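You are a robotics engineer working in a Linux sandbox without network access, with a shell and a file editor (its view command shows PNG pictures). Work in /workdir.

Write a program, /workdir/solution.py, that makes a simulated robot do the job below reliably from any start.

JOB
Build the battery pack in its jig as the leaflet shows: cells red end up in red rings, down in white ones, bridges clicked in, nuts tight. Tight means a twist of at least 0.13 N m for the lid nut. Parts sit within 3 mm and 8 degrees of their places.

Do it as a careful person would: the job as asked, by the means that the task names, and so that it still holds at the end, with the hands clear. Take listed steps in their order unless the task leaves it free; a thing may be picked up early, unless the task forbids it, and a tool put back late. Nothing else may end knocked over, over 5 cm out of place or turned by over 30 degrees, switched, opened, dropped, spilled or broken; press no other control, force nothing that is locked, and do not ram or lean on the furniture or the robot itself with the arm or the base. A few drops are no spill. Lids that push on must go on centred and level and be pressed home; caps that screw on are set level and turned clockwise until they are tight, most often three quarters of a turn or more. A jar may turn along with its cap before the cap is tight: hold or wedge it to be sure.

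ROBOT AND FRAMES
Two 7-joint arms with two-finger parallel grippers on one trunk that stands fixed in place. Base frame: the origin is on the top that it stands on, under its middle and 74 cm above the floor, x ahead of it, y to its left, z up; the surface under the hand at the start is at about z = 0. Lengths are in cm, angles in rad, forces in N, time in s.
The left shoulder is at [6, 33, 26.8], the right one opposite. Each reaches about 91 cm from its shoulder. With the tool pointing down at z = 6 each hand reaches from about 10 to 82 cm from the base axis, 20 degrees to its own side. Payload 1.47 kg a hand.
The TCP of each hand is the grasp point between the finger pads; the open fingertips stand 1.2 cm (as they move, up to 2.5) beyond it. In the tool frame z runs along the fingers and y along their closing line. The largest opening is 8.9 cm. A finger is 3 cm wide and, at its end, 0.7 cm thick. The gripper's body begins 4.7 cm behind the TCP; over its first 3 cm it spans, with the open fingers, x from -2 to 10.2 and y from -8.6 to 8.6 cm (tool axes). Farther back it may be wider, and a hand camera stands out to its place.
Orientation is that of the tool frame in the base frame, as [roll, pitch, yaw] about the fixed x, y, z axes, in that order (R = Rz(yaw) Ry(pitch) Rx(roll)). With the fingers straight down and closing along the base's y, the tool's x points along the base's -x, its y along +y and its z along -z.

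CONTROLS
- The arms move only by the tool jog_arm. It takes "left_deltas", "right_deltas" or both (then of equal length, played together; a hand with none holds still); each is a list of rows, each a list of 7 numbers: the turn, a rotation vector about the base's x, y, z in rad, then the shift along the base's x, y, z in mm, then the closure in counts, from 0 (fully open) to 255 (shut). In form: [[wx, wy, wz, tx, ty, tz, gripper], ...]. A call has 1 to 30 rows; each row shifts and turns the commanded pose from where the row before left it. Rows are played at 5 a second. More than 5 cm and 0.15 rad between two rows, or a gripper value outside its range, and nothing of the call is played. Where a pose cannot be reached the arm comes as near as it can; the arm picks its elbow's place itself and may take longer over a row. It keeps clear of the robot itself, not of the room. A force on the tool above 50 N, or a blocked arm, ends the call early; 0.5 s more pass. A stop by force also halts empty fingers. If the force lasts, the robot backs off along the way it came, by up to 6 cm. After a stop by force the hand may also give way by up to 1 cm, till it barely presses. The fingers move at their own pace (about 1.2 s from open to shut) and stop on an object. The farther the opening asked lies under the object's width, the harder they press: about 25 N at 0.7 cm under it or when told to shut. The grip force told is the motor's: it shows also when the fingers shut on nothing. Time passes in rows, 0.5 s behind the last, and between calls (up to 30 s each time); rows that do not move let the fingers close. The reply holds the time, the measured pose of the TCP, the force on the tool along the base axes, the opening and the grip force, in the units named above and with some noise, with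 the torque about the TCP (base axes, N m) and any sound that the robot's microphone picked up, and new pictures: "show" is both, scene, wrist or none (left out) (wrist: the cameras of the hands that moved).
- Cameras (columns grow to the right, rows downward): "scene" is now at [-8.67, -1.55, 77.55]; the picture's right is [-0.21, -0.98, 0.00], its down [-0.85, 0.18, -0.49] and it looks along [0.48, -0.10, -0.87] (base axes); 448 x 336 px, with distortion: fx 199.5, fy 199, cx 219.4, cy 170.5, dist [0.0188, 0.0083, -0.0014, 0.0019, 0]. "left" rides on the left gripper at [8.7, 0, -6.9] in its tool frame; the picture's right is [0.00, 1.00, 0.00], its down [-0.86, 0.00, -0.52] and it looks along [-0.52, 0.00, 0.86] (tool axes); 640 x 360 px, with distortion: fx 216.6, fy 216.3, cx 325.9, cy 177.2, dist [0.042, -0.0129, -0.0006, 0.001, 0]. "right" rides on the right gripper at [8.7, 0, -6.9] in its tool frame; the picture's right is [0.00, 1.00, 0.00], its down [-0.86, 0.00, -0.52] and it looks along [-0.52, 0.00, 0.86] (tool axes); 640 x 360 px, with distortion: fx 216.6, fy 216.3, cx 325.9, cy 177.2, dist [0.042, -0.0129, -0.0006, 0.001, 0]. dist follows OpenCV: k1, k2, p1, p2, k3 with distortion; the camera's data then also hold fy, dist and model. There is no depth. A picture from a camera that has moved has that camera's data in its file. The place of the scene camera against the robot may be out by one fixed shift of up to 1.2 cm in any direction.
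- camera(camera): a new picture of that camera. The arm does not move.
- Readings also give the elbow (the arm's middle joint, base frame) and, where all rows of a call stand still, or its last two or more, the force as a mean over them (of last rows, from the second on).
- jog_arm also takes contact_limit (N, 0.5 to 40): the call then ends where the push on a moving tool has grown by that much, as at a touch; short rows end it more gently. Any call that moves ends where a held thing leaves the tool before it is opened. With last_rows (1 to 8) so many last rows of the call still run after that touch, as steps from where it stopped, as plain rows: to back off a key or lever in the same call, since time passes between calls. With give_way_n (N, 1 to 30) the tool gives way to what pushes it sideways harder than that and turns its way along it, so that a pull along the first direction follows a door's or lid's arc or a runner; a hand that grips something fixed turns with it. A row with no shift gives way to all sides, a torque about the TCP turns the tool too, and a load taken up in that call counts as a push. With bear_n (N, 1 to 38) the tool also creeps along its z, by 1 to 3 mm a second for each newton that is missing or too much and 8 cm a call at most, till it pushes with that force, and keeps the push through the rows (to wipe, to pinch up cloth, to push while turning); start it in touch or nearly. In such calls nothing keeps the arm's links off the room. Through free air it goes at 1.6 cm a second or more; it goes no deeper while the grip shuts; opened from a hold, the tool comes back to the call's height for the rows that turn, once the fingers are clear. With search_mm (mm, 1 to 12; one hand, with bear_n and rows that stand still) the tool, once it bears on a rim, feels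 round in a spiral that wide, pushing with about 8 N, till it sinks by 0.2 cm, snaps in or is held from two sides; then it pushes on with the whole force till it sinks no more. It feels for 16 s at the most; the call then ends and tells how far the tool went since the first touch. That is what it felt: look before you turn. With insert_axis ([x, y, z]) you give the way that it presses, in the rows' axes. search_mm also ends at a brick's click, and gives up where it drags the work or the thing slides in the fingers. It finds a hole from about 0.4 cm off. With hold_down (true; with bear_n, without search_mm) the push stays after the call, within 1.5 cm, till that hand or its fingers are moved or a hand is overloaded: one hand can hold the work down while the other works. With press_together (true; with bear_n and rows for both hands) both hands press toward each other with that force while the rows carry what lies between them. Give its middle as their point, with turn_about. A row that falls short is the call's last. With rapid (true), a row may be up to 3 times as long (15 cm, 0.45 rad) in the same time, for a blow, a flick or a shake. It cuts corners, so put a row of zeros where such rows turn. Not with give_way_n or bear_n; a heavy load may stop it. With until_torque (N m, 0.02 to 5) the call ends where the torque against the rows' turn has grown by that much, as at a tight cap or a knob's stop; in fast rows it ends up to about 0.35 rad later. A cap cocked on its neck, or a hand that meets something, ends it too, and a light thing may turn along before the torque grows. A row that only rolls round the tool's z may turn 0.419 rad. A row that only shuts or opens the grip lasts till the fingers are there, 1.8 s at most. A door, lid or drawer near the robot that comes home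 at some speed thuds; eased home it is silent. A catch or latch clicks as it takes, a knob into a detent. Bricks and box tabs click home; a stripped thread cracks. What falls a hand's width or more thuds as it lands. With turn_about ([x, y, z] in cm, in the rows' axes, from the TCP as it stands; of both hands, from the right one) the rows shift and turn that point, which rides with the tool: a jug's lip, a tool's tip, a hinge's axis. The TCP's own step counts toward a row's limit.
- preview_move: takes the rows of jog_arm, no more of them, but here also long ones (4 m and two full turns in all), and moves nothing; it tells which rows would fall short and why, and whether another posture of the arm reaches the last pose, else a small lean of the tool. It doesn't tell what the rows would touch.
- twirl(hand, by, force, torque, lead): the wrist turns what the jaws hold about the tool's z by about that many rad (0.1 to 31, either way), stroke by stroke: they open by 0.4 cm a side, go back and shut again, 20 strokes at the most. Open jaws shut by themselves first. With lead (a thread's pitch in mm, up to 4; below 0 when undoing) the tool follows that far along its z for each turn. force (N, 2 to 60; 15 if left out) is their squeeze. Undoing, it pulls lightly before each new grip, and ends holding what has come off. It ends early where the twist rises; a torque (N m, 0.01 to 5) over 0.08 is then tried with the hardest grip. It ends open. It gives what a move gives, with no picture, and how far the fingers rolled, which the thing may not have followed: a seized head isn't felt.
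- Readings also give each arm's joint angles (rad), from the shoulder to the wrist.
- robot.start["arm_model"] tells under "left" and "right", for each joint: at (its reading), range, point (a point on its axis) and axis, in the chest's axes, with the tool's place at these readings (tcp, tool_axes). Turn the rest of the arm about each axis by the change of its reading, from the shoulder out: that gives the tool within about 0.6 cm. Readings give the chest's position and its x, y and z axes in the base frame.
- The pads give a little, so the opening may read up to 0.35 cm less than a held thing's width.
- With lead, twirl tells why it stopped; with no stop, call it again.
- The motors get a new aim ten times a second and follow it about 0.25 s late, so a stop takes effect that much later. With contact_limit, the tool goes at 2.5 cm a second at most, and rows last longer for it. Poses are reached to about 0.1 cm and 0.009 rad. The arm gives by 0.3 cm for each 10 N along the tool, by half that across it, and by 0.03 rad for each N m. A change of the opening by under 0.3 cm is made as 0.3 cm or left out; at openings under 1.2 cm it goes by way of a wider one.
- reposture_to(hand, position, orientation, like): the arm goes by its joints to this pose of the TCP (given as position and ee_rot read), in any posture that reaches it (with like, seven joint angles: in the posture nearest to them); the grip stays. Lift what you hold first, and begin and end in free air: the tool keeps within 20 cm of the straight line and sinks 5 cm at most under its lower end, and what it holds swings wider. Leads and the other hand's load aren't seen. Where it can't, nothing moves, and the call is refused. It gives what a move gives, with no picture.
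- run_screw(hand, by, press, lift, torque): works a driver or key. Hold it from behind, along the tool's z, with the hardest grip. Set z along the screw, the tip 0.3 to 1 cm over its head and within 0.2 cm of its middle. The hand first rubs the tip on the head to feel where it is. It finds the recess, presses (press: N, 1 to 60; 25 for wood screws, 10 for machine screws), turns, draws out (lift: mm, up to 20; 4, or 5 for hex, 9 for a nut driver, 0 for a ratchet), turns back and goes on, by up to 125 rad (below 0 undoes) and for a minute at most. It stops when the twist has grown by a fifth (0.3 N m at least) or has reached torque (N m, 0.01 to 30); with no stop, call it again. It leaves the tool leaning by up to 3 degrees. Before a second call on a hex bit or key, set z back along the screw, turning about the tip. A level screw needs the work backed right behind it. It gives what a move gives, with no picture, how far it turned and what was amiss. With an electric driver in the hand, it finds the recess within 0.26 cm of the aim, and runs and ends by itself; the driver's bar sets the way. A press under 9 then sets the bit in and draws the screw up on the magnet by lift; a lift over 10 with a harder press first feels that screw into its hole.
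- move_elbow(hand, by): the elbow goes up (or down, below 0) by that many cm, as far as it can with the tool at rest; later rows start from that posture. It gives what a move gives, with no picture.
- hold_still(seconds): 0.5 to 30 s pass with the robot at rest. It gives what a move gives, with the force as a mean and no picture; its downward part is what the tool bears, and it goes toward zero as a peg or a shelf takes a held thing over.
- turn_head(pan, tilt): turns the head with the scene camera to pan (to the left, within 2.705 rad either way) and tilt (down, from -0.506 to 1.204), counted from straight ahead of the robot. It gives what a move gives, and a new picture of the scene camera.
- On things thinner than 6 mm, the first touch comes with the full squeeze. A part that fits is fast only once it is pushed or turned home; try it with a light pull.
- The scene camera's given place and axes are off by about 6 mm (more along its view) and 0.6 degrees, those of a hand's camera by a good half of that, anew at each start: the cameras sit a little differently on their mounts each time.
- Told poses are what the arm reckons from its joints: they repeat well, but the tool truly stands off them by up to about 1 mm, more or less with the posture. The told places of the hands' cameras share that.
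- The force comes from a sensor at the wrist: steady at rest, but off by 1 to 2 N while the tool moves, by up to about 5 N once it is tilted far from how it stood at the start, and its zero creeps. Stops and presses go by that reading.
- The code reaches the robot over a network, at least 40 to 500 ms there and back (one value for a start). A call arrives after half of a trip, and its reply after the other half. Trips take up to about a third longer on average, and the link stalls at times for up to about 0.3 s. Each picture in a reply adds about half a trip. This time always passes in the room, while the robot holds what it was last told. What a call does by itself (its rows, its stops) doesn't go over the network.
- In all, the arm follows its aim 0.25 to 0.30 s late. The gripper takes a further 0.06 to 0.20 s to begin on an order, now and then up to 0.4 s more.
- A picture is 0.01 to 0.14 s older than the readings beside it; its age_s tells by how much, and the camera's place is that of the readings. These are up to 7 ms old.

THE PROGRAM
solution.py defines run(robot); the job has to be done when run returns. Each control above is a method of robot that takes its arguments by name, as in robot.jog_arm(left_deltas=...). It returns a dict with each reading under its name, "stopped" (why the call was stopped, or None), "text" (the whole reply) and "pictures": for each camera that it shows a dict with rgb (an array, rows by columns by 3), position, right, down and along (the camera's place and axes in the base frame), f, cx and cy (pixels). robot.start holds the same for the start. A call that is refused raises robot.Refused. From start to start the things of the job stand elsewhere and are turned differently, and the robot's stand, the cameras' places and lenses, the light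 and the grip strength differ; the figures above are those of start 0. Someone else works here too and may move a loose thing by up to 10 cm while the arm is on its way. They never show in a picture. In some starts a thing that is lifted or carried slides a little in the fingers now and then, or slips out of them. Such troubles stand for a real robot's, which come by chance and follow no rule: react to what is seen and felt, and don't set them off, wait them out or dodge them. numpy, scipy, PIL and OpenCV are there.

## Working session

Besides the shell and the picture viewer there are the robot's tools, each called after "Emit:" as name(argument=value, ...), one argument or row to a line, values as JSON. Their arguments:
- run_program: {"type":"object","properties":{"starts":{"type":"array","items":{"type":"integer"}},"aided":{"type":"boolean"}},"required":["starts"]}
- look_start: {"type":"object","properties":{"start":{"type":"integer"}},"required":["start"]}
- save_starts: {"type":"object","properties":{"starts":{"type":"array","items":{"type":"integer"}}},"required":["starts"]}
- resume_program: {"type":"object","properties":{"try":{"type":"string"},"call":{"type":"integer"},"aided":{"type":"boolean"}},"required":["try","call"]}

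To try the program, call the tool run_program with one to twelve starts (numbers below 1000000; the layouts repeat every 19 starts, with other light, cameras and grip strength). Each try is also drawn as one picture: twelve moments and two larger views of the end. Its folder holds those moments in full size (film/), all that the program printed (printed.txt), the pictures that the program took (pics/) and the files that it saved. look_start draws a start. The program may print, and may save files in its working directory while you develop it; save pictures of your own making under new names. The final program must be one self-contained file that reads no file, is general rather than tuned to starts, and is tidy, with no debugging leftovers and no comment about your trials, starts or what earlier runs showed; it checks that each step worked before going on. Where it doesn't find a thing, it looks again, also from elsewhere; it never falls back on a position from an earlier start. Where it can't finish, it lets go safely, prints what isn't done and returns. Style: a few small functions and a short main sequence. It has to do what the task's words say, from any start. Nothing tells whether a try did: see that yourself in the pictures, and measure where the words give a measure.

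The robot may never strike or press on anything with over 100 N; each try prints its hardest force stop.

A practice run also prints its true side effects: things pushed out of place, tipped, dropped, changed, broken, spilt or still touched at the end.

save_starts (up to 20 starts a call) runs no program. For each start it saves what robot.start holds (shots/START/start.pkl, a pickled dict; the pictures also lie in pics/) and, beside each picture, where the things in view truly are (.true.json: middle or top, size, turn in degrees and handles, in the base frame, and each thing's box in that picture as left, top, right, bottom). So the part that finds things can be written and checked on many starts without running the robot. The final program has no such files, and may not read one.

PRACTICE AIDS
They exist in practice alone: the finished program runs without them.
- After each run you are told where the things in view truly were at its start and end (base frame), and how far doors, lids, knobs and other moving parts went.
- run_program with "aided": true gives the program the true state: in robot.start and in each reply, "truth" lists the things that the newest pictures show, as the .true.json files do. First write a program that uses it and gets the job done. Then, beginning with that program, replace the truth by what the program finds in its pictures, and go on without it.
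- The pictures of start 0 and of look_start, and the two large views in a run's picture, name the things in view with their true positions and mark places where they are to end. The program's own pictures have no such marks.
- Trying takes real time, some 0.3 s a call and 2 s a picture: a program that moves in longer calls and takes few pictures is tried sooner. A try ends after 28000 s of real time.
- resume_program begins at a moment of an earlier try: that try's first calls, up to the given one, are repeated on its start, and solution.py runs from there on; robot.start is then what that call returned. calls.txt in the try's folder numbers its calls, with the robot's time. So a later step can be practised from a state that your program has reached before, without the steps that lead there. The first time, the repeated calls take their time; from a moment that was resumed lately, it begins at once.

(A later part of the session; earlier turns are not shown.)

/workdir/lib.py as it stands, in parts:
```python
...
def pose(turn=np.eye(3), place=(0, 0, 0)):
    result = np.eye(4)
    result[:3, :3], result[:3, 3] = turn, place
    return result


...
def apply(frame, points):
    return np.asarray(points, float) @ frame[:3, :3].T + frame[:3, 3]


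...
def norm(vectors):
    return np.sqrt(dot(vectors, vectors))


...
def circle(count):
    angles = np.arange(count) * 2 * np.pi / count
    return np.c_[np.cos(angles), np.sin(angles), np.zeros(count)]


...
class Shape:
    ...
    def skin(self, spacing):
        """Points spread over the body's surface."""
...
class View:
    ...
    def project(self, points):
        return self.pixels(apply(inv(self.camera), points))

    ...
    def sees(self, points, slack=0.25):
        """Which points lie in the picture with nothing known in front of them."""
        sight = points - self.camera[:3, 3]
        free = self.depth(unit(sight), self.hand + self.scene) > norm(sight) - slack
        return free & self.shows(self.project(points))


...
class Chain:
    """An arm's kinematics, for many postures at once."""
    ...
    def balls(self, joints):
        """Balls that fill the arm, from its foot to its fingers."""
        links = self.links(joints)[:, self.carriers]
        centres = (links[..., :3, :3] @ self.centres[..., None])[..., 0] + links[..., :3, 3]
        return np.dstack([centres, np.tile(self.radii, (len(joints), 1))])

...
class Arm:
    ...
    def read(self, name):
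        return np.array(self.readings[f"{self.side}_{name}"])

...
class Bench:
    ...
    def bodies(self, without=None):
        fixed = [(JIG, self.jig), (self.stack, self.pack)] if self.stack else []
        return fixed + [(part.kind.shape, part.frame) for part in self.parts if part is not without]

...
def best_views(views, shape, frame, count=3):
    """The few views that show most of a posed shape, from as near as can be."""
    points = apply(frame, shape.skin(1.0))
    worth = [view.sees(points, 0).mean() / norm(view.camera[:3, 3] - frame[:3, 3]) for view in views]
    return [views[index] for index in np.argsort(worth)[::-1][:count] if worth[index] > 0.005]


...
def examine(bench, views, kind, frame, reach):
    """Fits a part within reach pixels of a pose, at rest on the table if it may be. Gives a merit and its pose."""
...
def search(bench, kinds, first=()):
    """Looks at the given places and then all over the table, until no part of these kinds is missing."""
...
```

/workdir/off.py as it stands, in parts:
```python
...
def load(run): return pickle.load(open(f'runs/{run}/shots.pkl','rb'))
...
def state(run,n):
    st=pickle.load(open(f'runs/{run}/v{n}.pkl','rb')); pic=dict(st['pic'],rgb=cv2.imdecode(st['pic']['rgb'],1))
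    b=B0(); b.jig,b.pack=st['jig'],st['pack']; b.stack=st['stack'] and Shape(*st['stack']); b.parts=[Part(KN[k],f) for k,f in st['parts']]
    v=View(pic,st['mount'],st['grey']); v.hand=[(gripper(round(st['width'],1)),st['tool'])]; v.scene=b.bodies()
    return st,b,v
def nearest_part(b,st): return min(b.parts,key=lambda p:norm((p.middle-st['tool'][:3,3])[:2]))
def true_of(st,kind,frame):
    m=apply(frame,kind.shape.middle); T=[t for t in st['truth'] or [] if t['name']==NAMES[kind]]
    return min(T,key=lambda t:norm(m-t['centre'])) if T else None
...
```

```bash
cd /workdir; cat src/dev.py build.sh lg.sh ed.py off.py tw.py
```

```text
import pickle, time, traceback
np.set_printoptions(precision=2, suppress=True, linewidth=200)
DEV = dict(bench=None, n=0, skip_nuts=SKIP)
def log(*a):
    b = DEV['bench']
    with open('log.txt', 'a') as f: print(f"{b.arms[0].readings['clock']:6.1f} #{DEV['n']}", *a, file=f)
NAMES = {CELLS: 'pack cell', UPPERS: 'upper cell holder', BRIDGES: 'contact bridge', BOARDS: 'protection board', LIDS: 'pack lid', NUTS: 'lid nut'}
def vs_truth(kind, frame):
    m = apply(frame, kind.shape.middle); T = DEV['bench'].arms[0].readings.get('truth') or []
    T = [t for t in T if t['name'] == NAMES[kind]]; s = f"{kind.name} {m} t{np.degrees(angle(frame[:3,2],Z)):.0f} y{np.degrees(heading(frame[:3,0])):.1f}"
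    if T:
        t = min(T, key=lambda t: norm(m - t['centre'])); s += f" err {m - t['centre']} t{t['tilt']} y{t['yaw']}"
    return s
def wrap(name, after=None, before=None):
    f = globals()[name]
    def g(*a, **k):
        pre = before(*a, **k) if before else None
        try: r = f(*a, **k)
        except Trouble as e:
            log(name, 'TROUBLE', e); raise
        if after: after(r, pre, *a, **k)
        return r
    globals()[name] = g
_call = Arm.call
def call(self, control, **k):
    DEV['n'] += 1; r = _call(self, control, **k); h = [l for l in r['text'].splitlines() if l.startswith('heard') or 'since the first' in l]
    with open('replies.txt', 'a') as f: print(f"#{DEV['n']}", self.side, control, {a: (len(b) if 'deltas' in a else b) for a, b in k.items()}, r['text'], file=f)
    if r.get('stopped') or h or control in ('reposture_to', 'twirl'):
        log('   ', self.side, control, {a: b for a, b in k.items() if a in ('contact_limit', 'bear_n', 'search_mm')}, str(r.get('stopped'))[:70], *h, self.tool[:3, 3], 'F', self.read('ft_force'), 'w', self.width)
    return r
Arm.call = call
_init = Bench.__init__
def init(self, robot): _init(self, robot); DEV['bench'] = self
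Bench.__init__ = init
def keep(view, _, bench, arm):
    st = dict(pic=arm.readings['pictures'][arm.side], mount=arm.mount, grey=view.grey, tool=arm.tool, width=arm.width, side=arm.side, jig=bench.jig, pack=bench.pack,
              stack=bench.stack and bench.stack.solids, parts=[(p.kind.name, p.frame) for p in bench.parts], load=arm.load and (arm.load.kind.name, arm.load.frame), truth=arm.readings.get('truth'))
    st['pic'] = dict(st['pic'], rgb=cv2.imencode('.jpg', st['pic']['rgb'], [1, 97, cv2.IMWRITE_JPEG_SAMPLING_FACTOR, cv2.IMWRITE_JPEG_SAMPLING_FACTOR_444])[1])
    pickle.dump(st, open(f"v{DEV['n']}.pkl", 'wb'))
wrap('picture', keep)
_fit, _col = fit, colouring
def fit(*a, **k):
    r = _fit(*a, **k); DEV['sup'] = DEV.get('sup', [])[-3:] + [round(r[1], 2)]; return r
def colouring(*a, **k):
    DEV['col'] = _col(*a, **k); return DEV['col']
def lean(T): return round(np.degrees(angle(T[:3, 2], -Z)))
def desc(m): return m and f"{m.arm.side} cost {m.cost:.1f} g{m.grasp.cost:.1f} w{m.grasp.width} lean {lean(m.part.frame@m.turn@m.grasp.frame)},{lean(m.goal@m.grasp.frame)} yaw {np.degrees(heading((m.part.frame@m.turn@m.grasp.frame)[:3,0])):.0f},{np.degrees(heading((m.goal@m.grasp.frame)[:3,0])):.0f} from {m.part.middle}"
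wrap('calibrate', lambda r, _, b, arm, v: log('calibrate', arm.side, r, b.pack[:2, 3], f'{np.degrees(heading(b.pack[:3,0])):.2f}', arm.mount[:3, 3], np.degrees(rotvec(arm.mount[:3, :3]))))
wrap('spot', lambda r, old, b, v: [log('spot', len(v), 'missing', [k.name for k in KINDS if b.missing(k)])] + [log('   new', vs_truth(p.kind, p.frame).split(' err')[0]) for p in b.parts if p not in old], lambda b, v: list(b.parts))
wrap('plan', lambda r, *a: log('plan', desc(r)))
wrap('plan_handover', lambda r, *a: log('plan_handover', desc(r[0])))
wrap('refresh', lambda r, old, b, arm, p: log('refresh', r, np.round(offset(old, p.frame), 2), DEV['sup'], vs_truth(p.kind, p.frame)), lambda b, arm, p: p.frame)
wrap('grip', lambda r, _, arm, *a: log('grip', arm.width))
wrap('inspect', lambda r, old, b, arm: log('inspect', (arm.load.frame - old)[:3, 3], np.degrees(rotvec(arm.load.frame[:3, :3] @ old[:3, :3].T)), DEV['sup'], vs_truth(arm.load.kind, arm.held)), lambda b, arm: arm.load.frame)
wrap('line_up', lambda r, old, b, arm, seat: log('line_up pack', b.pack[:2, 3], f'{np.degrees(heading(b.pack[:3,0])):.2f}', DEV['sup'][-1], 'resid', (arm.held - b.pack @ seat)[:2, 3]), lambda b, arm, seat: b.pack)
wrap('lower', lambda r, *a: log(f'lower {r:.2f}'))
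wrap('seated', lambda r, _, b, v, kind, seat: log('SEATED', r, DEV['sup'][-1], round(DEV['col'], 2), vs_truth(kind, b.pack @ seat)))
for name in ('set_down', 'hand_over', 'recover', 'search', 'finish', 'regain'): wrap(name, before=lambda *a, name=name: log(name))
wrap('attempt'); wrap('travel')
if DEV['skip_nuts']:
    _seats = seats
    def seats(c): return _seats(c)[:-2]
_run = run
def run(robot):
    t0 = time.time()
    try: _run(robot)
    except Exception: log(traceback.format_exc()); print(traceback.format_exc()[-600:])
    print('real', round(time.time() - t0), 'built', len(DEV['bench'].built))
#!/bin/bash
cd /workdir
cat src/[0-9]*.py > lib.py
if [ "$1" = dev ]; then (cat lib.py; sed "s/skip_nuts=SKIP/skip_nuts=${2:-0}/" src/dev.py) > solution.py; elif [ "$1" = final ]; then cp lib.py solution.py; fi
python3 -m py_compile lib.py solution.py
#!/bin/bash
# lg.sh run [awk-range]
grep -v "   new \| spot " runs/$1/log.txt | sed 's/the force on the tool changed by as m[a-z ]*/TOUCH /; s/stopped in row [0-9]* ([a-z]* hand): //; s/jog_arm //; s/it sank and bears again, or is held from [a-z ]*first touch/SANK/; s/contact_limit/cl/; s/  */ /g' | cut -c1-170
def sub(f,*pairs):
    s=open('/workdir/src/'+f).read()
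    for a,b in zip(pairs[::2],pairs[1::2]):
        assert s.count(a)==1,(f,a,s.count(a)); s=s.replace(a,b)
    open('/workdir/src/'+f,'w').write(s)
def redef(f,name,new):
    """replace the top-level def/class `name` by new text"""
    import re
    s=open('/workdir/src/'+f).read(); m=re.search(r'^(def|class) '+name+r'\b.*?(?=\n\n\n|\Z)',s,re.S|re.M); assert m,name
    tail=s[m.end():]
    open('/workdir/src/'+f,'w').write(s[:m.start()]+new.strip('\n')+(tail if tail else '\n'))
from lib import *
import pickle
np.set_printoptions(precision=3,suppress=True,linewidth=200)
def draw(items,out,cols=4,sc=3,half=70):
    """items: list of (view,[(shape,frame)],label)"""
    ims=[]
    for view,bodies,label in items:
        c=view.project(apply(bodies[0][1],bodies[0][0].middle)); 
        cs=view.project(apply(bodies[0][1],list(itertools.product(*zip(bodies[0][0].low,bodies[0][0].high)))))
        h=float(np.clip(abs(cs-c).max()*1.15,22,170)); S=half*sc/h
        M=np.array([[-S,0,half*sc+S*c[0]],[0,-S,half*sc+S*c[1]]])
        im=cv2.warpAffine(np.clip(view.rgb[:,:,::-1],0,255).astype('u1'),M,(2*half*sc,2*half*sc),flags=cv2.INTER_CUBIC)
        for shape,frame in bodies:
            for p in visible_edges(shape,view,frame)[1]:
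                q=M@np.r_[p,1]; cv2.circle(im,(int(q[0]*16),int(q[1]*16)),12,(0,255,0),-1,cv2.LINE_AA,4)
        cv2.putText(im,str(label),(3,14),0,.5,(0,255,255),1); ims.append(im)
    while len(ims)%cols: ims.append(np.zeros_like(ims[0]))
    cv2.imwrite(out,np.vstack([np.hstack(ims[i:i+cols]) for i in range(0,len(ims),cols)]))
def load(run): return pickle.load(open(f'runs/{run}/shots.pkl','rb'))
def grey_of(view,L):
    g=np.mgrid[-11:11.1:1,-29:29.1:1].reshape(2,-1).T; P=np.c_[g+L,np.full(len(g),.8)]; ok=view.sees(P)
    view.grey=np.ones(3)
    view.grey=np.median(view.colour_at(view.project(P[ok])),0) if ok.sum()>30 else np.full(3,138.)
def tool_of(shot,side=None):
    side=side or shot['cam']; st=shot['st']
    return pose(Rotation.from_euler('xyz',st[side+'_ee_rot']).as_matrix(),st[side+'_position'])
def mkview(shot,x,L):
    v=View(shot['pic'],pose(rot(x[3:6]),x[:3])); v.hand=[(gripper(shot['st'][shot['cam']+'_gripper_width']),tool_of(shot))]; grey_of(v,L); return v
def dims_report(shape,obs,reach=2):
    """obs: list of (views,frame). Jointly re-fit poses and per-solid dims (linear), print corrections."""
    nS=len(shape.solids); rows=[];rhs=[];w=[];col={}
    for k,(views,frame) in enumerate(obs):
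        for v in views:
            P,found,n,merit=matches(shape,v,frame,reach)
            if not len(P): continue
            eye=apply(inv(frame),v.camera[:3,3]); AP,AT,own=shape.rims(eye)
            j=[int(np.argmin(norm(AP-p))) for p in P]; own=own[j]; T=AT[j]
            px=v.project(apply(frame,P)); J=np.stack([((v.project(apply(frame,P+1e-3*e))-px)*n).sum(1)/1e-3 for e in np.eye(3)],1)
            for p,t,o,Jr,r,m in zip(P,T,own,J,((found-px)*n).sum(1),merit):
                a=np.zeros(nS*6+6*len(obs)); d=shape.dims[o]; s=np.sign(p[:2]-d[:2]); rad=d[4]==d[2]==d[3]
                a[o*6:o*6+2]=Jr[:2]
                if rad: a[o*6+2]=Jr[:2]@unit(p[:2]-d[:2])
                else: a[o*6+2:o*6+4]=Jr[:2]*s
                if abs(t[2])<.5: a[o*6+(5 if abs(p[2]-d[6])<1e-6 else 4)]=Jr[2]
                a[nS*6+6*k:nS*6+6*k+6]=np.r_[Jr,np.cross(p,Jr)]
                rows.append(a);rhs.append(r);w.append(m)
            for cs,sg in zip(visible_edges(shape,v,frame)[3:],(-1,1)):
                c=v.colour_at(found+sg*2.2*n)
                for name in set(cs): col.setdefault(name,[]).append(c[cs==name])
    A=np.array(rows);b=np.array(rhs);w=np.array(w);x=np.zeros(A.shape[1]); pr=np.r_[np.tile([.1,.1,.3,.3,.3,.3],nS),np.tile([.3,.3,.02,.003,.003,.02],len(obs))]
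    for sc in (1,.7,.5,.5):
        ww=w/(1+((A@x-b)/sc)**2)**2; H=A.T@(ww[:,None]*A)+np.diag(pr**-2.)*.1; x=np.linalg.solve(H,A.T@(ww*b))
    sd=np.sqrt(np.diag(np.linalg.inv(H))*.1)
    for o,s in enumerate(shape.solids):
        d=shape.dims[o][[0,1,2,3,5,6]]+x[o*6:o*6+6]
        print('  ',s[0].ljust(7),' '.join(f'{v:6.2f}' if e<.06 else '   -  ' for v,e in zip(d,sd[o*6:o*6+6])))
    print('   rms',np.median(abs(A@x-b)).round(2),{str(k):np.median(np.vstack(c),0).round(2).tolist() for k,c in col.items() if k!='unknown'})
def draw_matches(items,out,cols=4,S0=300,reach=2):
    ims=[]
    for view,shape,frame,label in items:
        c=view.project(apply(frame,shape.middle)); cs=view.project(apply(frame,list(itertools.product(*zip(shape.low,shape.high)))))
        h=float(np.clip(abs(cs-c).max()*1.1,15,200)); S=S0/2/h; M=np.array([[-S,0,S0/2+S*c[0]],[0,-S,S0/2+S*c[1]]])
        im=cv2.warpAffine(np.clip(view.rgb[:,:,::-1],0,255).astype('u1'),M,(S0,S0),flags=cv2.INTER_CUBIC)
        P,found,n,merit=matches(shape,view,frame,reach)
        for p,f,m in zip(view.project(apply(frame,P)),found,merit):
            q,r=(M@np.r_[p,1]*16).astype(int),(M@np.r_[f,1]*16).astype(int); k=min(m/.3,1); col=(0,int(255*k),int(255*(1-k)))
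            cv2.line(im,tuple(q),tuple(r),col,1,cv2.LINE_AA,4); cv2.circle(im,tuple(q),20,col,-1,cv2.LINE_AA,4)
        cv2.putText(im,str(label),(3,14),0,.5,(0,255,255),1); ims.append(im)
    while len(ims)%cols: ims.append(np.zeros_like(ims[0]))
    cv2.imwrite(out,np.vstack([np.hstack(ims[i:i+cols]) for i in range(0,len(ims),cols)]))
KN={k.name:k for k in KINDS}
NAMES = {CELLS: 'pack cell', UPPERS: 'upper cell holder', BRIDGES: 'contact bridge', BOARDS: 'protection board', LIDS: 'pack lid', NUTS: 'lid nut'}
class B0(Bench):
    def __init__(s): s.built=[]
def state(run,n):
    st=pickle.load(open(f'runs/{run}/v{n}.pkl','rb')); pic=dict(st['pic'],rgb=cv2.imdecode(st['pic']['rgb'],1))
    b=B0(); b.jig,b.pack=st['jig'],st['pack']; b.stack=st['stack'] and Shape(*st['stack']); b.parts=[Part(KN[k],f) for k,f in st['parts']]
    v=View(pic,st['mount'],st['grey']); v.hand=[(gripper(round(st['width'],1)),st['tool'])]; v.scene=b.bodies()
    return st,b,v
def nearest_part(b,st): return min(b.parts,key=lambda p:norm((p.middle-st['tool'][:3,3])[:2]))
def true_of(st,kind,frame):
    m=apply(frame,kind.shape.middle); T=[t for t in st['truth'] or [] if t['name']==NAMES[kind]]
    return min(T,key=lambda t:norm(m-t['centre'])) if T else None
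def matches(shape,v,frame,reach):
    P,n,o,m=match_edges(shape,v,frame,reach); k=(m*np.exp(-.5*(o/reach)**2)).argmax(1); r=np.arange(len(P))
    return P,v.project(apply(frame,P))+o[r,k][:,None]*n,n,m[r,k]
import re,sys,glob
for d in sorted(glob.glob(f'runs/{sys.argv[1]}')):
    t=open(d+'/replies.txt').read(); B=re.split(r'^(?=#\d+ )',t,flags=re.M); out=[]; last=None
    for b in B:
        m=re.match(r'#(\d+) (\w+) (\w+)',b)
        if not m: continue
        z=float(re.search(m[2]+r'_position: \[[^,]*,[^,]*, ([^\]]*)\]',b)[1]); c=float(re.search(r'clock: ([\d.]+)',b)[1])
        if m[3]=='twirl':
            g=lambda k:(re.search(k+r': ([-\d.]+)',b) or [0,'?'])[1]
            out.append(f"#{m[1]}{m[2][0]} {g('fingers rolled')}/{g('strokes')} {z-last[0]:+.2f} {c-last[1]:.0f}s"+(' TIGHT' if 'rose to the torque' in b else ' STOP' if 'stopped' in b else ''))
        last=z,c
    print(d[5:],' | '.join(out[:int(sys.argv[2]) if len(sys.argv)>2 else 99]))
```

```bash
cd /workdir; for s in 57 59 60 61 65 66 67 69 72 73 74 75; do echo "== $s"; ./lg.sh 015_start$s | grep -i "TROUBLE\|left the tool\|force on the tool" | awk '{print}' | cut -c1-150 | head -9; done
```

```text
== 57
 375.6 #137 travel TROUBLE reposture_to was refused: it found no way there; nothing moved
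 375.6 #137 attempt TROUBLE reposture_to was refused: it found no way there; nothing moved
 649.2 #192 attempt TROUBLE a nut did not get tight
 838.7 #208 attempt TROUBLE a nut did not get tight
 921.0 #228 attempt TROUBLE no nut was found
1012.0 #254 attempt TROUBLE no nut was found
1102.6 #278 attempt TROUBLE no nut was found
1193.3 #302 attempt TROUBLE no nut was found
1283.0 #326 attempt TROUBLE no nut was found
== 59
 393.2 #128 travel TROUBLE the arm fell short of a pose
 393.2 #128 line_up TROUBLE the arm fell short of a pose
 393.2 #128 attempt TROUBLE the arm fell short of a pose
 508.7 #162 travel TROUBLE the arm fell short of a pose
 508.7 #162 attempt TROUBLE the arm fell short of a pose
 604.7 #197 right {} the held thing left the tool; the comma [ 35.59 -24.67 16.01] F [0.2 0.3 0. ] w 2.84
 604.7 #197 travel TROUBLE the held thing left the tool; the commanded pose is now the measured one
 604.7 #197 line_up TROUBLE the held thing left the tool; the commanded pose is now the measured one
 604.7 #197 attempt TROUBLE the held thing left the tool; the commanded pose is now the measured one
== 60
 369.9 #133 attempt TROUBLE a bridge did not click in
 485.8 #177 travel TROUBLE a pose is out of reach
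 485.8 #177 attempt TROUBLE a pose is out of reach
 489.2 #180 travel TROUBLE reposture_to was refused: it found no way there; nothing moved
 489.2 #180 attempt TROUBLE reposture_to was refused: it found no way there; nothing moved
 714.9 #218 grip TROUBLE the fingers missed a nut
 714.9 #218 attempt TROUBLE the fingers missed a nut
 937.9 #234 attempt TROUBLE a nut did not get tight
1139.7 #245 finish TROUBLE a nut did not get tight
== 61
 354.5 #114 travel TROUBLE the arm fell short of a pose
 354.5 #114 attempt TROUBLE the arm fell short of a pose
 359.6 #116 travel TROUBLE the arm fell short of a pose
 359.6 #116 attempt TROUBLE the arm fell short of a pose
 474.4 #157 left {'bear_n': 9, 'search_mm': 5} the held thing left the tool; the comman the left tool went since the first touch: [0.36, -0.45, -0.21]
 474.4 #157 attempt TROUBLE the held thing left the tool; the commanded pose is now the measured one
 610.0 #192 left {} the held thing left the tool; the comman [ 36.58 -11.41 5.31] F [-0.3 -1.2 0.2] w 4.25
 610.0 #192 attempt TROUBLE the held thing left the tool; the commanded pose is now the measured one
 912.5 #250 attempt TROUBLE a nut did not go into its place
== 65
 475.7 #149 left {} the force on the tool passed its limit [60.44 33.36 37.57] F [-2.5 -0.9 -0.7] w 2.48
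 475.7 #149 travel TROUBLE the force on the tool passed its limit at 60 N (the readings are from after the stop); the commanded pose is now the measur
 475.7 #149 attempt TROUBLE the force on the tool passed its limit at 60 N (the readings are from after the stop); the commanded pose is now the measu
 480.8 #152 left reposture_to {} stopped (left hand): the force on the tool passed its limit at 50 N (t [62.32 26.61 41.11] F [ 0. 0.1 -0.8] w 2.48
 480.8 #152 travel TROUBLE stopped (left hand): the force on the tool passed its limit at 50 N (the readings are from after the stop); the commanded p
 480.8 #152 attempt TROUBLE stopped (left hand): the force on the tool passed its limit at 50 N (the readings are from after the stop); the commanded 
 963.2 #217 attempt TROUBLE a nut did not get tight
1176.0 #228 finish TROUBLE a nut did not get tight
1176.0 #228 regain TROUBLE a nut did not get tight
== 66
 288.4 #98 refresh TROUBLE a bridge is not where it was
 288.4 #98 attempt TROUBLE a bridge is not where it was
 312.7 #104 refresh TROUBLE a bridge is not where it was
 312.7 #104 attempt TROUBLE a bridge is not where it was
 336.2 #110 refresh TROUBLE a bridge is not where it was
 336.2 #110 attempt TROUBLE a bridge is not where it was
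 360.5 #116 refresh TROUBLE a bridge is not where it was
 360.5 #116 attempt TROUBLE a bridge is not where it was
 385.1 #122 refresh TROUBLE a bridge is not where it was
== 67
 198.8 #69 left {} the held thing left the tool; the comma heard: thud [30.09 5.81 22.55] F [0.3 0.4 0. ] w 0.0
 198.8 #69 travel TROUBLE the held thing left the tool; the commanded pose is now the measured one
 198.8 #69 line_up TROUBLE the held thing left the tool; the commanded pose is now the measured one
 198.8 #69 attempt TROUBLE the held thing left the tool; the commanded pose is now the measured one
 916.3 #241 attempt TROUBLE a nut did not get tight
1121.2 #251 finish TROUBLE a nut did not get tight
1121.2 #251 regain TROUBLE a nut did not get tight
1323.7 #260 finish TROUBLE a nut did not get tight
1323.7 #260 regain TROUBLE a nut did not get tight
== 69
 409.4 #134 attempt TROUBLE there is no way to take a bridge
 430.2 #138 attempt TROUBLE there is no way to take a bridge
 454.3 #143 attempt TROUBLE there is no way to take a bridge
 477.7 #148 attempt TROUBLE there is no way to take a bridge
 501.1 #153 attempt TROUBLE there is no way to take a bridge
 706.7 #208 attempt TROUBLE a nut did not get tight
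 996.2 #242 refresh TROUBLE a nut is not where it was
 996.2 #242 attempt TROUBLE a nut is not where it was
1026.0 #248 refresh TROUBLE a nut is not where it was
== 72
 759.4 #217 attempt TROUBLE a nut did not go into its place
 857.4 #241 attempt TROUBLE a nut did not go into its place
 962.5 #272 attempt TROUBLE a nut did not go into its place
1202.8 #294 attempt TROUBLE a nut did not get tight
1412.4 #304 finish TROUBLE a nut did not get tight
1412.4 #304 regain TROUBLE a nut did not get tight
1630.3 #315 finish TROUBLE a nut did not get tight
1630.3 #315 regain TROUBLE a nut did not get tight
1852.3 #329 finish TROUBLE a nut did not get tight
== 73
 210.2 #69 travel TROUBLE the arm fell short of a pose
 210.2 #69 attempt TROUBLE the arm fell short of a pose
 215.2 #71 travel TROUBLE the arm fell short of a pose
 215.2 #71 attempt TROUBLE the arm fell short of a pose
 929.5 #216 attempt TROUBLE a nut did not get tight
1137.8 #226 finish TROUBLE a nut did not get tight
1137.8 #226 regain TROUBLE a nut did not get tight
1288.9 #236 finish TROUBLE a nut did not get tight
1288.9 #236 regain TROUBLE a nut did not get tight
== 74
 818.4 #230 attempt TROUBLE a nut did not go into its place
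 917.4 #257 attempt TROUBLE a nut did not go into its place
1012.0 #280 attempt TROUBLE a nut did not go into its place
1112.2 #308 attempt TROUBLE a nut did not go into its place
1209.9 #334 attempt TROUBLE a nut did not go into its place
1309.5 #362 attempt TROUBLE a nut did not go into its place
1407.0 #388 attempt TROUBLE a nut did not go into its place
1501.5 #411 attempt TROUBLE a nut did not go into its place
1596.6 #435 attempt TROUBLE a nut did not go into its place
== 75
 311.8 #103 attempt TROUBLE there is no way to take a bridge
 976.7 #221 attempt TROUBLE a nut did not get tight
1006.1 #228 attempt TROUBLE there is no way to take a nut
1034.9 #234 attempt TROUBLE there is no way to take a nut
1076.7 #243 refresh TROUBLE a nut is not where it was
1076.7 #243 attempt TROUBLE a nut is not where it was
1151.4 #261 refresh TROUBLE a nut is not where it was
1151.4 #261 attempt TROUBLE a nut is not where it was
1171.7 #266 attempt TROUBLE there is no way to take a nut
```

```bash
cd /workdir; ls runs/015_start66 | head -20; grep -v "   new \| spot " runs/015_start66/log.txt | tail -50 | cut -c1-170; grep "bridge" runs/015_start66/log.txt | grep new | head
```

```text
calls.txt
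film
film.png
log.txt
pics
printed.txt
replies.txt
solution.py
v101.pkl
v103.pkl
v104.pkl
v107.pkl
v109.pkl
v11.pkl
v110.pkl
v113.pkl
v115.pkl
v116.pkl
v119.pkl
v121.pkl
 336.2 #110 recover
 354.9 #115 SEATED False 0.07 0.03 bridge [28.52 -1.97  8.4 ] t0 y-0.2 err [5.72 1.23 6.9 ] t0 y174.0
 354.9 #115 search
 354.9 #115 plan right cost 3.6 g2.0 w4.96 lean 0,0 yaw -8,-90 from [22.74 -3.21  1.5 ]
 360.5 #116 refresh TROUBLE a bridge is not where it was
 360.5 #116 attempt TROUBLE a bridge is not where it was
 360.5 #116 regain
 360.5 #116 recover
 379.0 #121 SEATED False 0.07 0.03 bridge [28.52 -1.97  8.4 ] t0 y-0.2 err [5.72 1.23 6.9 ] t0 y174.0
 379.0 #121 search
 379.0 #121 plan right cost 3.6 g2.0 w4.96 lean 0,0 yaw -7,-90 from [22.74 -3.19  1.5 ]
 385.1 #122 refresh TROUBLE a bridge is not where it was
 385.1 #122 attempt TROUBLE a bridge is not where it was
 385.1 #122 regain
 385.1 #122 recover
 403.9 #127 SEATED False 0.07 0.03 bridge [28.52 -1.97  8.4 ] t0 y-0.2 err [5.72 1.23 6.9 ] t0 y174.0
 403.9 #127 search
 403.9 #127 plan right cost 3.6 g2.0 w4.96 lean 0,0 yaw -8,-90 from [22.74 -3.21  1.5 ]
 409.5 #128 refresh TROUBLE a bridge is not where it was
 409.5 #128 attempt TROUBLE a bridge is not where it was
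 409.5 #128 regain
 409.5 #128 recover
 427.7 #133 SEATED False 0.07 0.02 bridge [28.52 -1.97  8.4 ] t0 y-0.2 err [5.72 1.23 6.9 ] t0 y174.0
 427.7 #133 search
 427.7 #133 plan right cost 3.6 g2.0 w4.96 lean 0,0 yaw -8,-90 from [22.73 -3.21  1.5 ]
 433.4 #134 refresh TROUBLE a bridge is not where it was
 433.4 #134 attempt TROUBLE a bridge is not where it was
 433.4 #134 regain
 433.4 #134 recover
 451.8 #139 SEATED False 0.07 0.03 bridge [28.52 -1.97  8.4 ] t0 y-0.2 err [5.72 1.23 6.9 ] t0 y174.0
 451.8 #139 search
 451.8 #139 plan right cost 3.6 g2.0 w4.96 lean 0,0 yaw -6,-90 from [22.72 -3.2   1.5 ]
 457.6 #140 refresh TROUBLE a bridge is not where it was
 457.6 #140 attempt TROUBLE a bridge is not where it was
 457.6 #140 regain
 457.6 #140 recover
 476.3 #145 SEATED False 0.08 0.02 bridge [28.52 -1.97  8.4 ] t0 y-0.2 err [5.72 1.23 6.9 ] t0 y174.0
 476.3 #145 search
 476.3 #145 plan right cost 3.6 g2.0 w4.96 lean 0,0 yaw -8,-90 from [22.74 -3.22  1.5 ]
 482.4 #146 refresh TROUBLE a bridge is not where it was
 482.4 #146 attempt TROUBLE a bridge is not where it was
 482.4 #146 regain
 482.4 #146 recover
 500.8 #151 SEATED False 0.07 0.03 bridge [28.52 -1.97  8.4 ] t0 y-0.2 err [5.72 1.23 6.9 ] t0 y174.0
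 500.8 #151 search
 500.8 #151 plan right cost 3.7 g2.0 w4.96 lean 0,0 yaw -9,-90 from [22.75 -3.19  1.5 ]
 506.9 #152 refresh TROUBLE a bridge is not where it was
 506.9 #152 attempt TROUBLE a bridge is not where it was
 506.9 #152 recover
 515.0 #155     right reposture_to {} None [ 42.59 -42.36  40.11] F [-0.6  0.2  0.5] w 6.08
  50.9 #15    new bridge [22.81 -3.26  1.5 ] t0 y84.1
  50.9 #15    new bridge [19.61 -9.73  1.5 ] t0 y101.6
  50.9 #15    new bridge [  1.24 -20.36   0.7 ] t0 y16.2
 306.9 #103    new bridge [22.72 -3.19  1.5 ] t0 y81.1
 331.0 #109    new bridge [22.74 -3.2   1.5 ] t0 y81.3
 354.9 #115    new bridge [22.74 -3.21  1.5 ] t0 y82.1
 379.0 #121    new bridge [22.74 -3.19  1.5 ] t0 y82.6
 403.9 #127    new bridge [22.74 -3.21  1.5 ] t0 y81.9
 427.7 #133    new bridge [22.73 -3.21  1.5 ] t0 y82.4
 451.8 #139    new bridge [22.72 -3.2   1.5 ] t0 y84.1
```

```bash
cd /workdir; cat > t30.py <<'E'
from off import *
import sys
run=sys.argv[1]; ims=[]
for n in sys.argv[2:]:
    st,b,v=state(run,int(n)); p=nearest_part(b,st); print(p.kind.name,p.middle,st['tool'][:3,3],st['width'],true_of(st,p.kind,p.frame))
    v.scene=b.bodies(p); print(examine(b,[v],p.kind,p.frame,8)[0], len(best_views([v],p.kind.shape,p.frame)), v.sees(apply(p.frame,p.kind.shape.skin(1.0)),0).mean())
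    im=np.clip(v.rgb[:,:,::-1],0,255).astype('u1').copy()
    for q in v.project(apply(p.frame,p.kind.shape.corners)): cv2.circle(im,tuple(map(int,q)),1,(0,255,0),-1)
    ims.append(cv2.rotate(im,cv2.ROTATE_180))
cv2.imwrite('v/a.png',np.hstack(ims))
E
OMP_NUM_THREADS=1 python3 t30.py 015_start66 98 104
```

```text
bridge [22.815 -3.257  1.5  ] [22.71 -3.22  9.78] 6.11 {'name': 'contact bridge', 'centre': [22.8, -3.2, 1.5], 'size': [1.4, 5.0, 1.4], 'yaw': 174.0, 'tilt': 0, 'foot_top_z': [0.8, 2.2]}
0.0 0 0.0
bridge [22.724 -3.189  1.5  ] [22.62 -3.14  9.79] 6.08 {'name': 'contact bridge', 'centre': [22.8, -3.2, 1.5], 'size': [1.4, 5.0, 1.4], 'yaw': 174.0, 'tilt': 0, 'foot_top_z': [0.8, 2.2]}
0.0 0 0.05555555555555555
```

View /workdir/v/a.png

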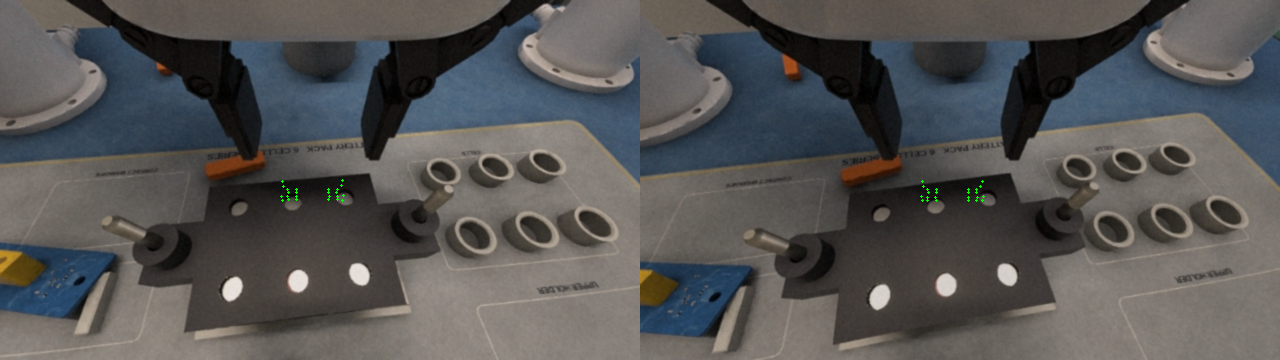

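```bash
cd /workdir; show(){ awk -v a="^#$2 " -v b="^#$3 " '$0~a{p=1} $0~b{p=0} p' runs/015_start$1/replies.txt | grep -i "^#\|stopped\|short\|$4_position\|$4_joint\|$4_ee_rot\|note\|could\|near" | cut -c1-260; }; echo 65; ./lg.sh 015_start65 | grep -B4 -A3 "#149" | head -12; show 65 148 153 left; echo 59;  ./lg.sh 015_start59 | grep -B5 "#128 travel"; show 59 127 129 right;  show 59 127 129 left
```

```text
65
 459.1 #144 right {'bear_n': 20} None heard: snap [ 28.47 -16.98 10.87] F [ 0.3 -9.7 18.8] w 1.4
 464.1 #146 SEATED True 0.94 0.96 bridge [ 28.49 -17.09 8.4 ] t0 y-0.3 err [-0.01 -0.09 0. ] t0 y90.0
 464.1 #146 plan left cost 1.7 g0.0 w1.4 lean 0,0 yaw -90,-90 from [ 29.29 -31.57 2.9 ]
 470.9 #148 right reposture_to {} None [ 42.59 -42.25 40.08] F [-0.3 0. -0.2] w 2.0
 475.7 #149 left {} the force on the tool passed its limit [60.44 33.36 37.57] F [-2.5 -0.9 -0.7] w 2.48
 475.7 #149 travel TROUBLE the force on the tool passed its limit at 60 N (the readings are from after the stop); the commanded pose is now the measured one
 475.7 #149 attempt TROUBLE the force on the tool passed its limit at 60 N (the readings are from after the stop); the commanded pose is now the measured one
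 475.7 #149 regain
 475.7 #149 recover
 477.3 #150 plan left cost 1.3 g0.0 w1.4 lean 0,0 yaw 90,90 from [ 29.29 -31.57 2.9 ]
 480.8 #152 left reposture_to {} stopped (left hand): the force on the tool passed its limit at 50 N (t [62.32 26.61 41.11] F [ 0. 0.1 -0.8] w 2.48
 480.8 #152 travel TROUBLE stopped (left hand): the force on the tool passed its limit at 50 N (the readings are from after the stop); the commanded pose is now the measu
#148 right reposture_to {'hand': 'right', 'position': [42.6, -42.27, 40.04], 'orientation': [3.138, 0.007000000000000339, -0.865], 'like': [-0.25, -0.3, 0.0, 1.85, 0.0, 1.6, 0.616]} clock: 470.9
left_position: [26.48, 64.89, 40.09]
left_ee_rot: [-3.138, 0.006, 2.212]
left_joint angles: [-0.974, -0.3, -0.023, 1.85, -0.003, 1.597, 1.216]
#149 left jog_arm {'left_deltas': 30, 'show': 'none'} clock: 475.7
left_position: [60.44, 33.36, 37.57]
left_ee_rot: [3.117, -0.012, 0.571]
left_joint angles: [-0.353, 0.258, 0.421, 1.321, -0.091, 1.56, 0.625]
stopped in row 19 (left hand): the force on the tool passed its limit at 60 N (the readings are from after the stop); the commanded pose is now the measured one
#150 left jog_arm {'left_deltas': 3, 'show': 'none'} clock: 477.3
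left_position: [60.35, 33.57, 39.18]
left_ee_rot: [3.13, -0.014, 0.56]
left_joint angles: [-0.337, 0.279, 0.419, 1.243, -0.112, 1.623, 0.62]
#151 left jog_arm {'left_deltas': 2, 'show': 'none'} clock: 478.9
left_position: [60.3, 33.6, 42.35]
left_ee_rot: [3.131, -0.011, 0.56]
left_joint angles: [-0.304, 0.337, 0.415, 1.066, -0.134, 1.749, 0.625]
#152 left reposture_to {'hand': 'left', 'position': [29.294264657534768, -32.76849139567081, 21.028852339059597], 'orientation': [3.141592653589793, 0.0, 1.571265799564794], 'like': [1.2307766764777985, 0.9667657540798948, -5.584922649308506e-06, 0.78165900525
left_position: [62.32, 26.61, 41.11]
left_ee_rot: [3.04, -0.022, 0.808]
left_joint angles: [-0.185, 0.318, 0.38, 1.15, -0.079, 1.597, 0.972]
stopped (left hand): the force on the tool passed its limit at 50 N (the readings are from after the stop); the commanded pose is now the measured one
59
 368.4 #124 inspect [-0.04 -0. 0.01] [-0. -0.54 0.02] [0.72, 0.42, 0.41, 0.21] bridge [28.4 -6.9 14.12] t0 y179.9 err [-0.1 -0.1 0.02] t0 y90.0
 370.8 #125 line_up pack [28.53 -9.5 ] -89.76 0.57 resid [-0.02 -0.01]
 373.4 #126 right {'cl': 5} TOUCH [28.32 -6.81 11.4 ] F [-0.1 -0.2 0.8] w 1.4
 373.4 #126 lower 0.32
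 390.9 #127 right {'bear_n': 9, 'search_mm': 5} None the right tool went since the first touch: [-0.69, 0.25, -0.01] [27.66 -6.54 11.39] F [ 5.6 -5. 8.9] w 1.4
 393.2 #128 travel TROUBLE the arm fell short of a pose
#127 right jog_arm {'right_deltas': 6, 'show': 'none', 'bear_n': 9, 'insert_axis': [0, 0, -1], 'search_mm': 5} clock: 390.9
right_position: [27.66, -6.54, 11.39]
right_ee_rot: [-3.131, 0.244, 0.004]
right_joint angles: [0.183, -0.147, 0.599, 2.506, 0.318, 0.953, 0.557]
#128 right jog_arm {'right_deltas': 7, 'show': 'wrist'} clock: 393.2
right_position: [27.8, -6.75, 16.36]
right_ee_rot: [-3.134, 0.269, 0.014]
right_joint angles: [0.182, -0.236, 0.559, 2.421, 0.332, 1.148, 0.532]
#127 right jog_arm {'right_deltas': 6, 'show': 'none', 'bear_n': 9, 'insert_axis': [0, 0, -1], 'search_mm': 5} clock: 390.9
left_position: [26.44, 64.85, 40.03]
left_ee_rot: [-3.133, 0.003, 2.613]
left_joint angles: [-0.979, -0.3, -0.019, 1.85, -0.002, 1.599, 1.616]
#128 right jog_arm {'right_deltas': 7, 'show': 'wrist'} clock: 393.2
left_position: [26.44, 64.85, 40.03]
left_ee_rot: [-3.133, 0.003, 2.613]
left_joint angles: [-0.979, -0.3, -0.019, 1.85, -0.002, 1.599, 1.616]
```

```bash
cd /workdir; cat > sh.sh <<'E'
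#!/bin/bash
# sh.sh run from to side
awk -v a="^#$2 " -v b="^#$3 " '$0~a{p=1} $0~b{p=0} p' runs/$1/replies.txt | grep -v "^left_\|^right_\|^chest\|^head\|^picture\|^truth" | cut -c1-${5:-260} | grep -v "^$"
awk -v a="^#$2 " -v b="^#$3 " '$0~a{p=1} $0~b{p=0} p' runs/$1/replies.txt | grep "$4_position\|$4_joint\|$4_ee_rot" | paste - - - | sed 's/\(left\|right\)_//g'
E
chmod +x sh.sh; ./lg.sh 015_start59 | grep -B3 "#162 travel"; ./sh.sh 015_start59 160 163 right; ./lg.sh 015_start61 | grep -B3 -A8 "#114 travel"; ./sh.sh 015_start61 113 119 right;  ./lg.sh 015_start73 | grep -B3 -A8 "#69 travel"; ./sh.sh 015_start73 68 73 left
```

```text
 504.2 #160 regain
 504.2 #160 recover
 507.0 #161 plan left cost 2.6 g0.0 w1.4 lean 0,0 yaw 43,-0 from [ 8.99 -13.72 0.7 ]
 508.7 #162 travel TROUBLE the arm fell short of a pose
#160 left jog_arm {'left_deltas': 12, 'show': 'wrist'} clock: 504.2
left joints allow a turn about the tool's z of: [5.934, -0.873]
#161 left jog_arm {'left_deltas': 4, 'show': 'none'} clock: 507.0
left joints allow a turn about the tool's z of: [2.094, -0.873]
#162 left jog_arm {'left_deltas': 8, 'show': 'wrist'} clock: 508.7
left hand out of reach, approached as far as the arm can: row 3 (row 3: the arm would meet the other arm; short by 0.3 cm and 0.052 rad)
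left joints allow a turn about the tool's z of: [2.094, -0.524]
position: [42.63, -42.4, 40.04]	ee_rot: [-3.134, -0.009, 1.75]	joint angles: [-0.112, -0.302, -0.113, 1.848, -0.03, 1.602, -1.97]
position: [42.63, -42.4, 40.04]	ee_rot: [-3.134, -0.009, 1.75]	joint angles: [-0.112, -0.302, -0.113, 1.848, -0.03, 1.602, -1.97]
position: [42.63, -42.4, 40.04]	ee_rot: [-3.134, -0.009, 1.75]	joint angles: [-0.112, -0.302, -0.113, 1.848, -0.03, 1.602, -1.97]
 336.9 #110 plan None
 336.9 #110 plan left cost 5.0 g0.3 w1.4 lean 12,15 yaw 31,90 from [ 15.73 -19.42 1.18]
 345.9 #112 right reposture_to {} None [ 42.71 -42.34 40.03] F [0.2 0.3 0.4] w 5.51
 354.5 #114 travel TROUBLE the arm fell short of a pose
 354.5 #114 attempt TROUBLE the arm fell short of a pose
 354.5 #114 regain
 354.5 #114 recover
 356.0 #115 plan None
 356.0 #115 plan left cost 6.0 g0.3 w1.4 lean 12,15 yaw 31,90 from [ 15.73 -19.42 1.18]
 359.6 #116 travel TROUBLE the arm fell short of a pose
 359.6 #116 attempt TROUBLE the arm fell short of a pose
 359.6 #116 regain
#113 left jog_arm {'left_deltas': 30, 'show': 'none'} clock: 352.7
left joints allow a turn about the tool's z of: [5.76, -0.873]
#114 left jog_arm {'left_deltas': 9, 'show': 'wrist'} clock: 354.5
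left hand out of reach, approached as far as the arm can: row 5 (row 5: the arm would meet the other arm; short by 1.2 cm and 0.017 rad)
left joints allow a turn about the tool's z of: [2.094, -0.873]
#115 left jog_arm {'left_deltas': 3, 'show': 'none'} clock: 356.0
left joints allow a turn about the tool's z of: [2.094, -0.873]
#116 left jog_arm {'left_deltas': 7, 'show': 'wrist'} clock: 359.6
left hand out of reach, approached as far as the arm can: row 3 (row 3: the arm would meet the other arm; short by 1.8 cm and 0.017 rad)
left joints allow a turn about the tool's z of: [2.094, -0.873]
#117 left jog_arm {'left_deltas': 3, 'show': 'none'} clock: 361.1
left joints allow a turn about the tool's z of: [0.873, -0.873]
#118 left jog_arm {'left_deltas': 9, 'show': 'wrist'} clock: 367.4
left joints allow a turn about the tool's z of: [5.585, -1.571]
position: [42.7, -42.33, 40.04]	ee_rot: [-3.133, 0.007, 0.234]	joint angles: [-0.23, -0.298, -0.017, 1.85, 0.0, 1.6, -0.48]
position: [42.7, -42.33, 40.04]	ee_rot: [-3.133, 0.007, 0.234]	joint angles: [-0.23, -0.298, -0.017, 1.85, 0.0, 1.6, -0.48]
position: [42.71, -42.33, 40.04]	ee_rot: [-3.133, 0.007, 0.234]	joint angles: [-0.23, -0.298, -0.017, 1.85, 0.0, 1.6, -0.48]
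position: [42.7, -42.33, 40.04]	ee_rot: [-3.133, 0.007, 0.234]	joint angles: [-0.23, -0.298, -0.017, 1.85, 0.0, 1.6, -0.48]
position: [42.71, -42.33, 40.03]	ee_rot: [-3.133, 0.007, 0.234]	joint angles: [-0.23, -0.298, -0.017, 1.85, 0.0, 1.6, -0.48]
position: [42.7, -42.34, 40.03]	ee_rot: [-3.133, 0.007, 0.234]	joint angles: [-0.23, -0.298, -0.017, 1.85, 0.0, 1.6, -0.48]
 203.9 #66 lower -0.01
 206.9 #68 SEATED True 0.74 0.96 cell [30.26 8.08 4.45] t180 y-90.0 err [-0.04 -0.02 -0.05] t180 y-104.0
 206.9 #68 plan right cost 2.6 g0.3 w1.8 lean 15,15 yaw -15,-90 from [20.13 26.61 4.05]
 210.2 #69 travel TROUBLE the arm fell short of a pose
 210.2 #69 attempt TROUBLE the arm fell short of a pose
 210.2 #69 regain
 210.2 #69 recover
 211.4 #70 plan right cost 3.8 g0.3 w1.8 lean 15,15 yaw -45,-90 from [20.13 26.61 4.05]
 215.2 #71 travel TROUBLE the arm fell short of a pose
 215.2 #71 attempt TROUBLE the arm fell short of a pose
 215.2 #71 regain
 215.2 #71 recover
#68 right jog_arm {'right_deltas': 6, 'show': 'wrist'} clock: 206.9
right joints allow a turn about the tool's z of: [1.745, -5.061]
#69 right jog_arm {'right_deltas': 11, 'show': 'wrist'} clock: 210.2
right hand out of reach, approached as far as the arm can: row 8 (row 8: the arm would meet the other arm; short by 0.9 cm and 0.017 rad)
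right joints allow a turn about the tool's z of: [0.0, 0.0]
#70 right jog_arm {'right_deltas': 3, 'show': 'none'} clock: 211.4
right joints allow a turn about the tool's z of: [1.047, -1.047]
#71 right jog_arm {'right_deltas': 9, 'show': 'wrist'} clock: 215.2
right hand out of reach, approached as far as the arm can: row 4 (row 4: the arm would meet the other arm; short by 0.5 cm and 0.122 rad)
right joints allow a turn about the tool's z of: [0.0, -0.175]
#72 right jog_arm {'right_deltas': 3, 'show': 'none'} clock: 216.5
right joints allow a turn about the tool's z of: [0.873, -1.047]
position: [26.37, 64.77, 40.08]	ee_rot: [-3.138, -0.005, 2.998]	joint angles: [-0.984, -0.305, -0.01, 1.854, -0.007, 1.597, 2.004]
position: [26.36, 64.77, 40.08]	ee_rot: [-3.138, -0.005, 2.998]	joint angles: [-0.984, -0.305, -0.01, 1.855, -0.007, 1.597, 2.004]
position: [26.36, 64.77, 40.08]	ee_rot: [-3.138, -0.005, 2.998]	joint angles: [-0.984, -0.305, -0.01, 1.854, -0.007, 1.597, 2.004]
position: [26.36, 64.78, 40.08]	ee_rot: [-3.138, -0.005, 2.998]	joint angles: [-0.984, -0.305, -0.01, 1.854, -0.007, 1.597, 2.004]
position: [26.36, 64.78, 40.08]	ee_rot: [-3.138, -0.005, 2.998]	joint angles: [-0.984, -0.305, -0.01, 1.854, -0.007, 1.597, 2.004]
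```

```bash
cd /workdir; cat > t31.py <<'E'
from off import *
import re,glob,sys
S=pickle.load(open('shots/0/start.pkl','rb'))
chest=pose(np.array(S["chest axes"]).T,S["chest position"]); C={s:Chain(S['arm_model'][s],chest) for s in('left','right')}
rows=[]
for d in sorted(glob.glob(f'runs/{sys.argv[1]}')):
    for b in re.split(r'^(?=#\d+ )',open(d+'/replies.txt').read(),flags=re.M):
        m=re.match(r'#(\d+) (\w+) (\w+)',b)
        if not m or m[3]=='camera': continue
        J={s:np.array([eval(re.search(s+r'_joint angles: (\[.*?\])',b)[1])]) for s in C}
        me=m[2]; ot='left' if me=='right' else 'right'
        A,B=C[me].balls(J[me])[0],C[ot].balls(J[ot])[0]
        G=norm(A[:,None,:3]-B[None,:,:3])-A[:,None,3]-B[None,:,3]; i,j=np.unravel_index(G.argmin(),G.shape)
        why=re.search(r'out of reach.*?\((.*)\)',b)
        rows.append((G.min(),d[5:],m[1],me,i,j,why and why[1][:90],A[i,:3].round(0)))
rows.sort(key=lambda r:r[0])
for r in rows:
    if r[6] or r[0]<3.2: print(f'{r[0]:.1f}',*r[1:])
E
OMP_NUM_THREADS=1 python3 t31.py '015*' | cut -c1-170 | awk 'NR<75'
```

```text
-2.5 015_start73 150 right 21 21 None [45. -2. 29.]
-2.5 015_start73 151 left 21 21 None [44.  0. 30.]
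-2.5 015_start73 149 right 21 21 None [45. -2. 29.]
-2.2 015_start75 152 right 21 21 None [45. -2. 29.]
-2.2 015_start75 154 left 21 21 None [44.  1. 29.]
-2.1 015_start75 153 right 21 21 None [45. -2. 29.]
-0.3 015_start73 148 right 21 21 None [46. -4. 31.]
-0.3 015_start73 145 right 21 21 None [46. -4. 31.]
-0.3 015_start74 131 right 21 21 None [44. -3. 27.]
-0.3 015_start74 132 right 21 21 None [44. -3. 27.]
-0.3 015_start73 146 right 21 21 None [46. -4. 31.]
-0.2 015_start74 133 left 21 21 None [44.  1. 27.]
-0.2 015_start73 147 right 21 21 None [46. -4. 31.]
0.4 015_start75 149 right 21 21 None [46. -4. 31.]
0.5 015_start75 151 right 21 21 None [46. -4. 31.]
0.6 015_start75 150 right 21 21 None [46. -4. 32.]
1.9 015_start59 71 right 21 21 None [46. -6. 30.]
1.9 015_start59 73 left 21 21 None [45.  1. 29.]
1.9 015_start59 72 right 21 21 None [46. -6. 30.]
2.6 015_start74 128 right 21 21 None [45. -6. 28.]
2.6 015_start74 129 right 21 21 None [45. -6. 27.]
2.6 015_start74 127 right 21 21 None [45. -6. 27.]
2.7 015_start74 130 right 21 21 None [45. -6. 27.]
2.8 015_start65 97 left 17 5 None [ 17. -19.  24.]
2.9 015_start65 98 left 17 5 None [ 17. -19.  24.]
2.9 015_start65 99 left 17 5 None [ 17. -18.  24.]
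3.1 015_start73 123 left 17 5 None [ 19. -20.  24.]
3.5 015_start59 162 left 17 5 row 3: the arm would meet the other arm; short by 0.3 cm and 0.052 rad [ 12. -15.  30.]
3.9 015_start61 114 left 17 5 row 5: the arm would meet the other arm; short by 1.2 cm and 0.017 rad [ 15. -16.  30.]
3.9 015_start61 116 left 19 5 row 3: the arm would meet the other arm; short by 1.8 cm and 0.017 rad [ 17. -19.  25.]
4.5 015_start73 69 right 17 3 row 8: the arm would meet the other arm; short by 0.9 cm and 0.017 rad [25. 25. 30.]
4.6 015_start73 71 right 19 3 row 4: the arm would meet the other arm; short by 0.5 cm and 0.122 rad [22. 22. 24.]
5.2 015_start60 254 right 18 3 row 11: the arm would meet the other arm; short by 1.4 cm and 0.017 rad [16. 17. 30.]
5.2 015_start60 255 right 18 3 row 3: the arm would meet the other arm; short by 0.8 cm and 0.105 rad [16. 17. 30.]
6.9 015_start57 146 left 16 21 row 3: the arm is stretched; short by 2.2 cm and 0.0 rad [ 33. -33.  36.]
10.8 015_start73 246 right 20 3 row 24: the arm is stretched; short by 0.6 cm and 0.052 rad [29. 33. 31.]
25.6 015_start69 288 right 20 6 row 16: the arm would meet the robot's body; short by 1.8 cm and 0.105 rad [-2. -3. 29.]
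44.1 015_start69 320 right 16 7 row 26: the arm would meet the robot's body; short by 0.9 cm and 0.0 rad [-13. -22.  29.]
45.6 015_start60 260 right 15 8 row 6: the arm would meet the robot's body; short by 2.5 cm and 0.0 rad [-10. -28.  37.]
45.6 015_start60 262 right 15 8 row 6: the arm would meet the robot's body; short by 2.3 cm and 0.0 rad [-10. -28.  37.]
45.8 015_start60 266 right 15 8 row 7: the arm would meet the robot's body; short by 2.5 cm and 0.0 rad [-10. -28.  37.]
45.8 015_start60 270 right 15 8 row 7: the arm would meet the robot's body; short by 2.5 cm and 0.0 rad [-10. -28.  37.]
47.3 015_start60 272 right 3 3 row 7: the arm would meet the robot's body; short by 2.1 cm and 0.0 rad [  8. -28.  27.]
47.3 015_start60 264 right 3 3 row 7: the arm would meet the robot's body; short by 2.0 cm and 0.0 rad [  8. -28.  27.]
47.4 015_start60 268 right 3 3 row 7: the arm would meet the robot's body; short by 2.0 cm and 0.0 rad [  8. -28.  27.]
```

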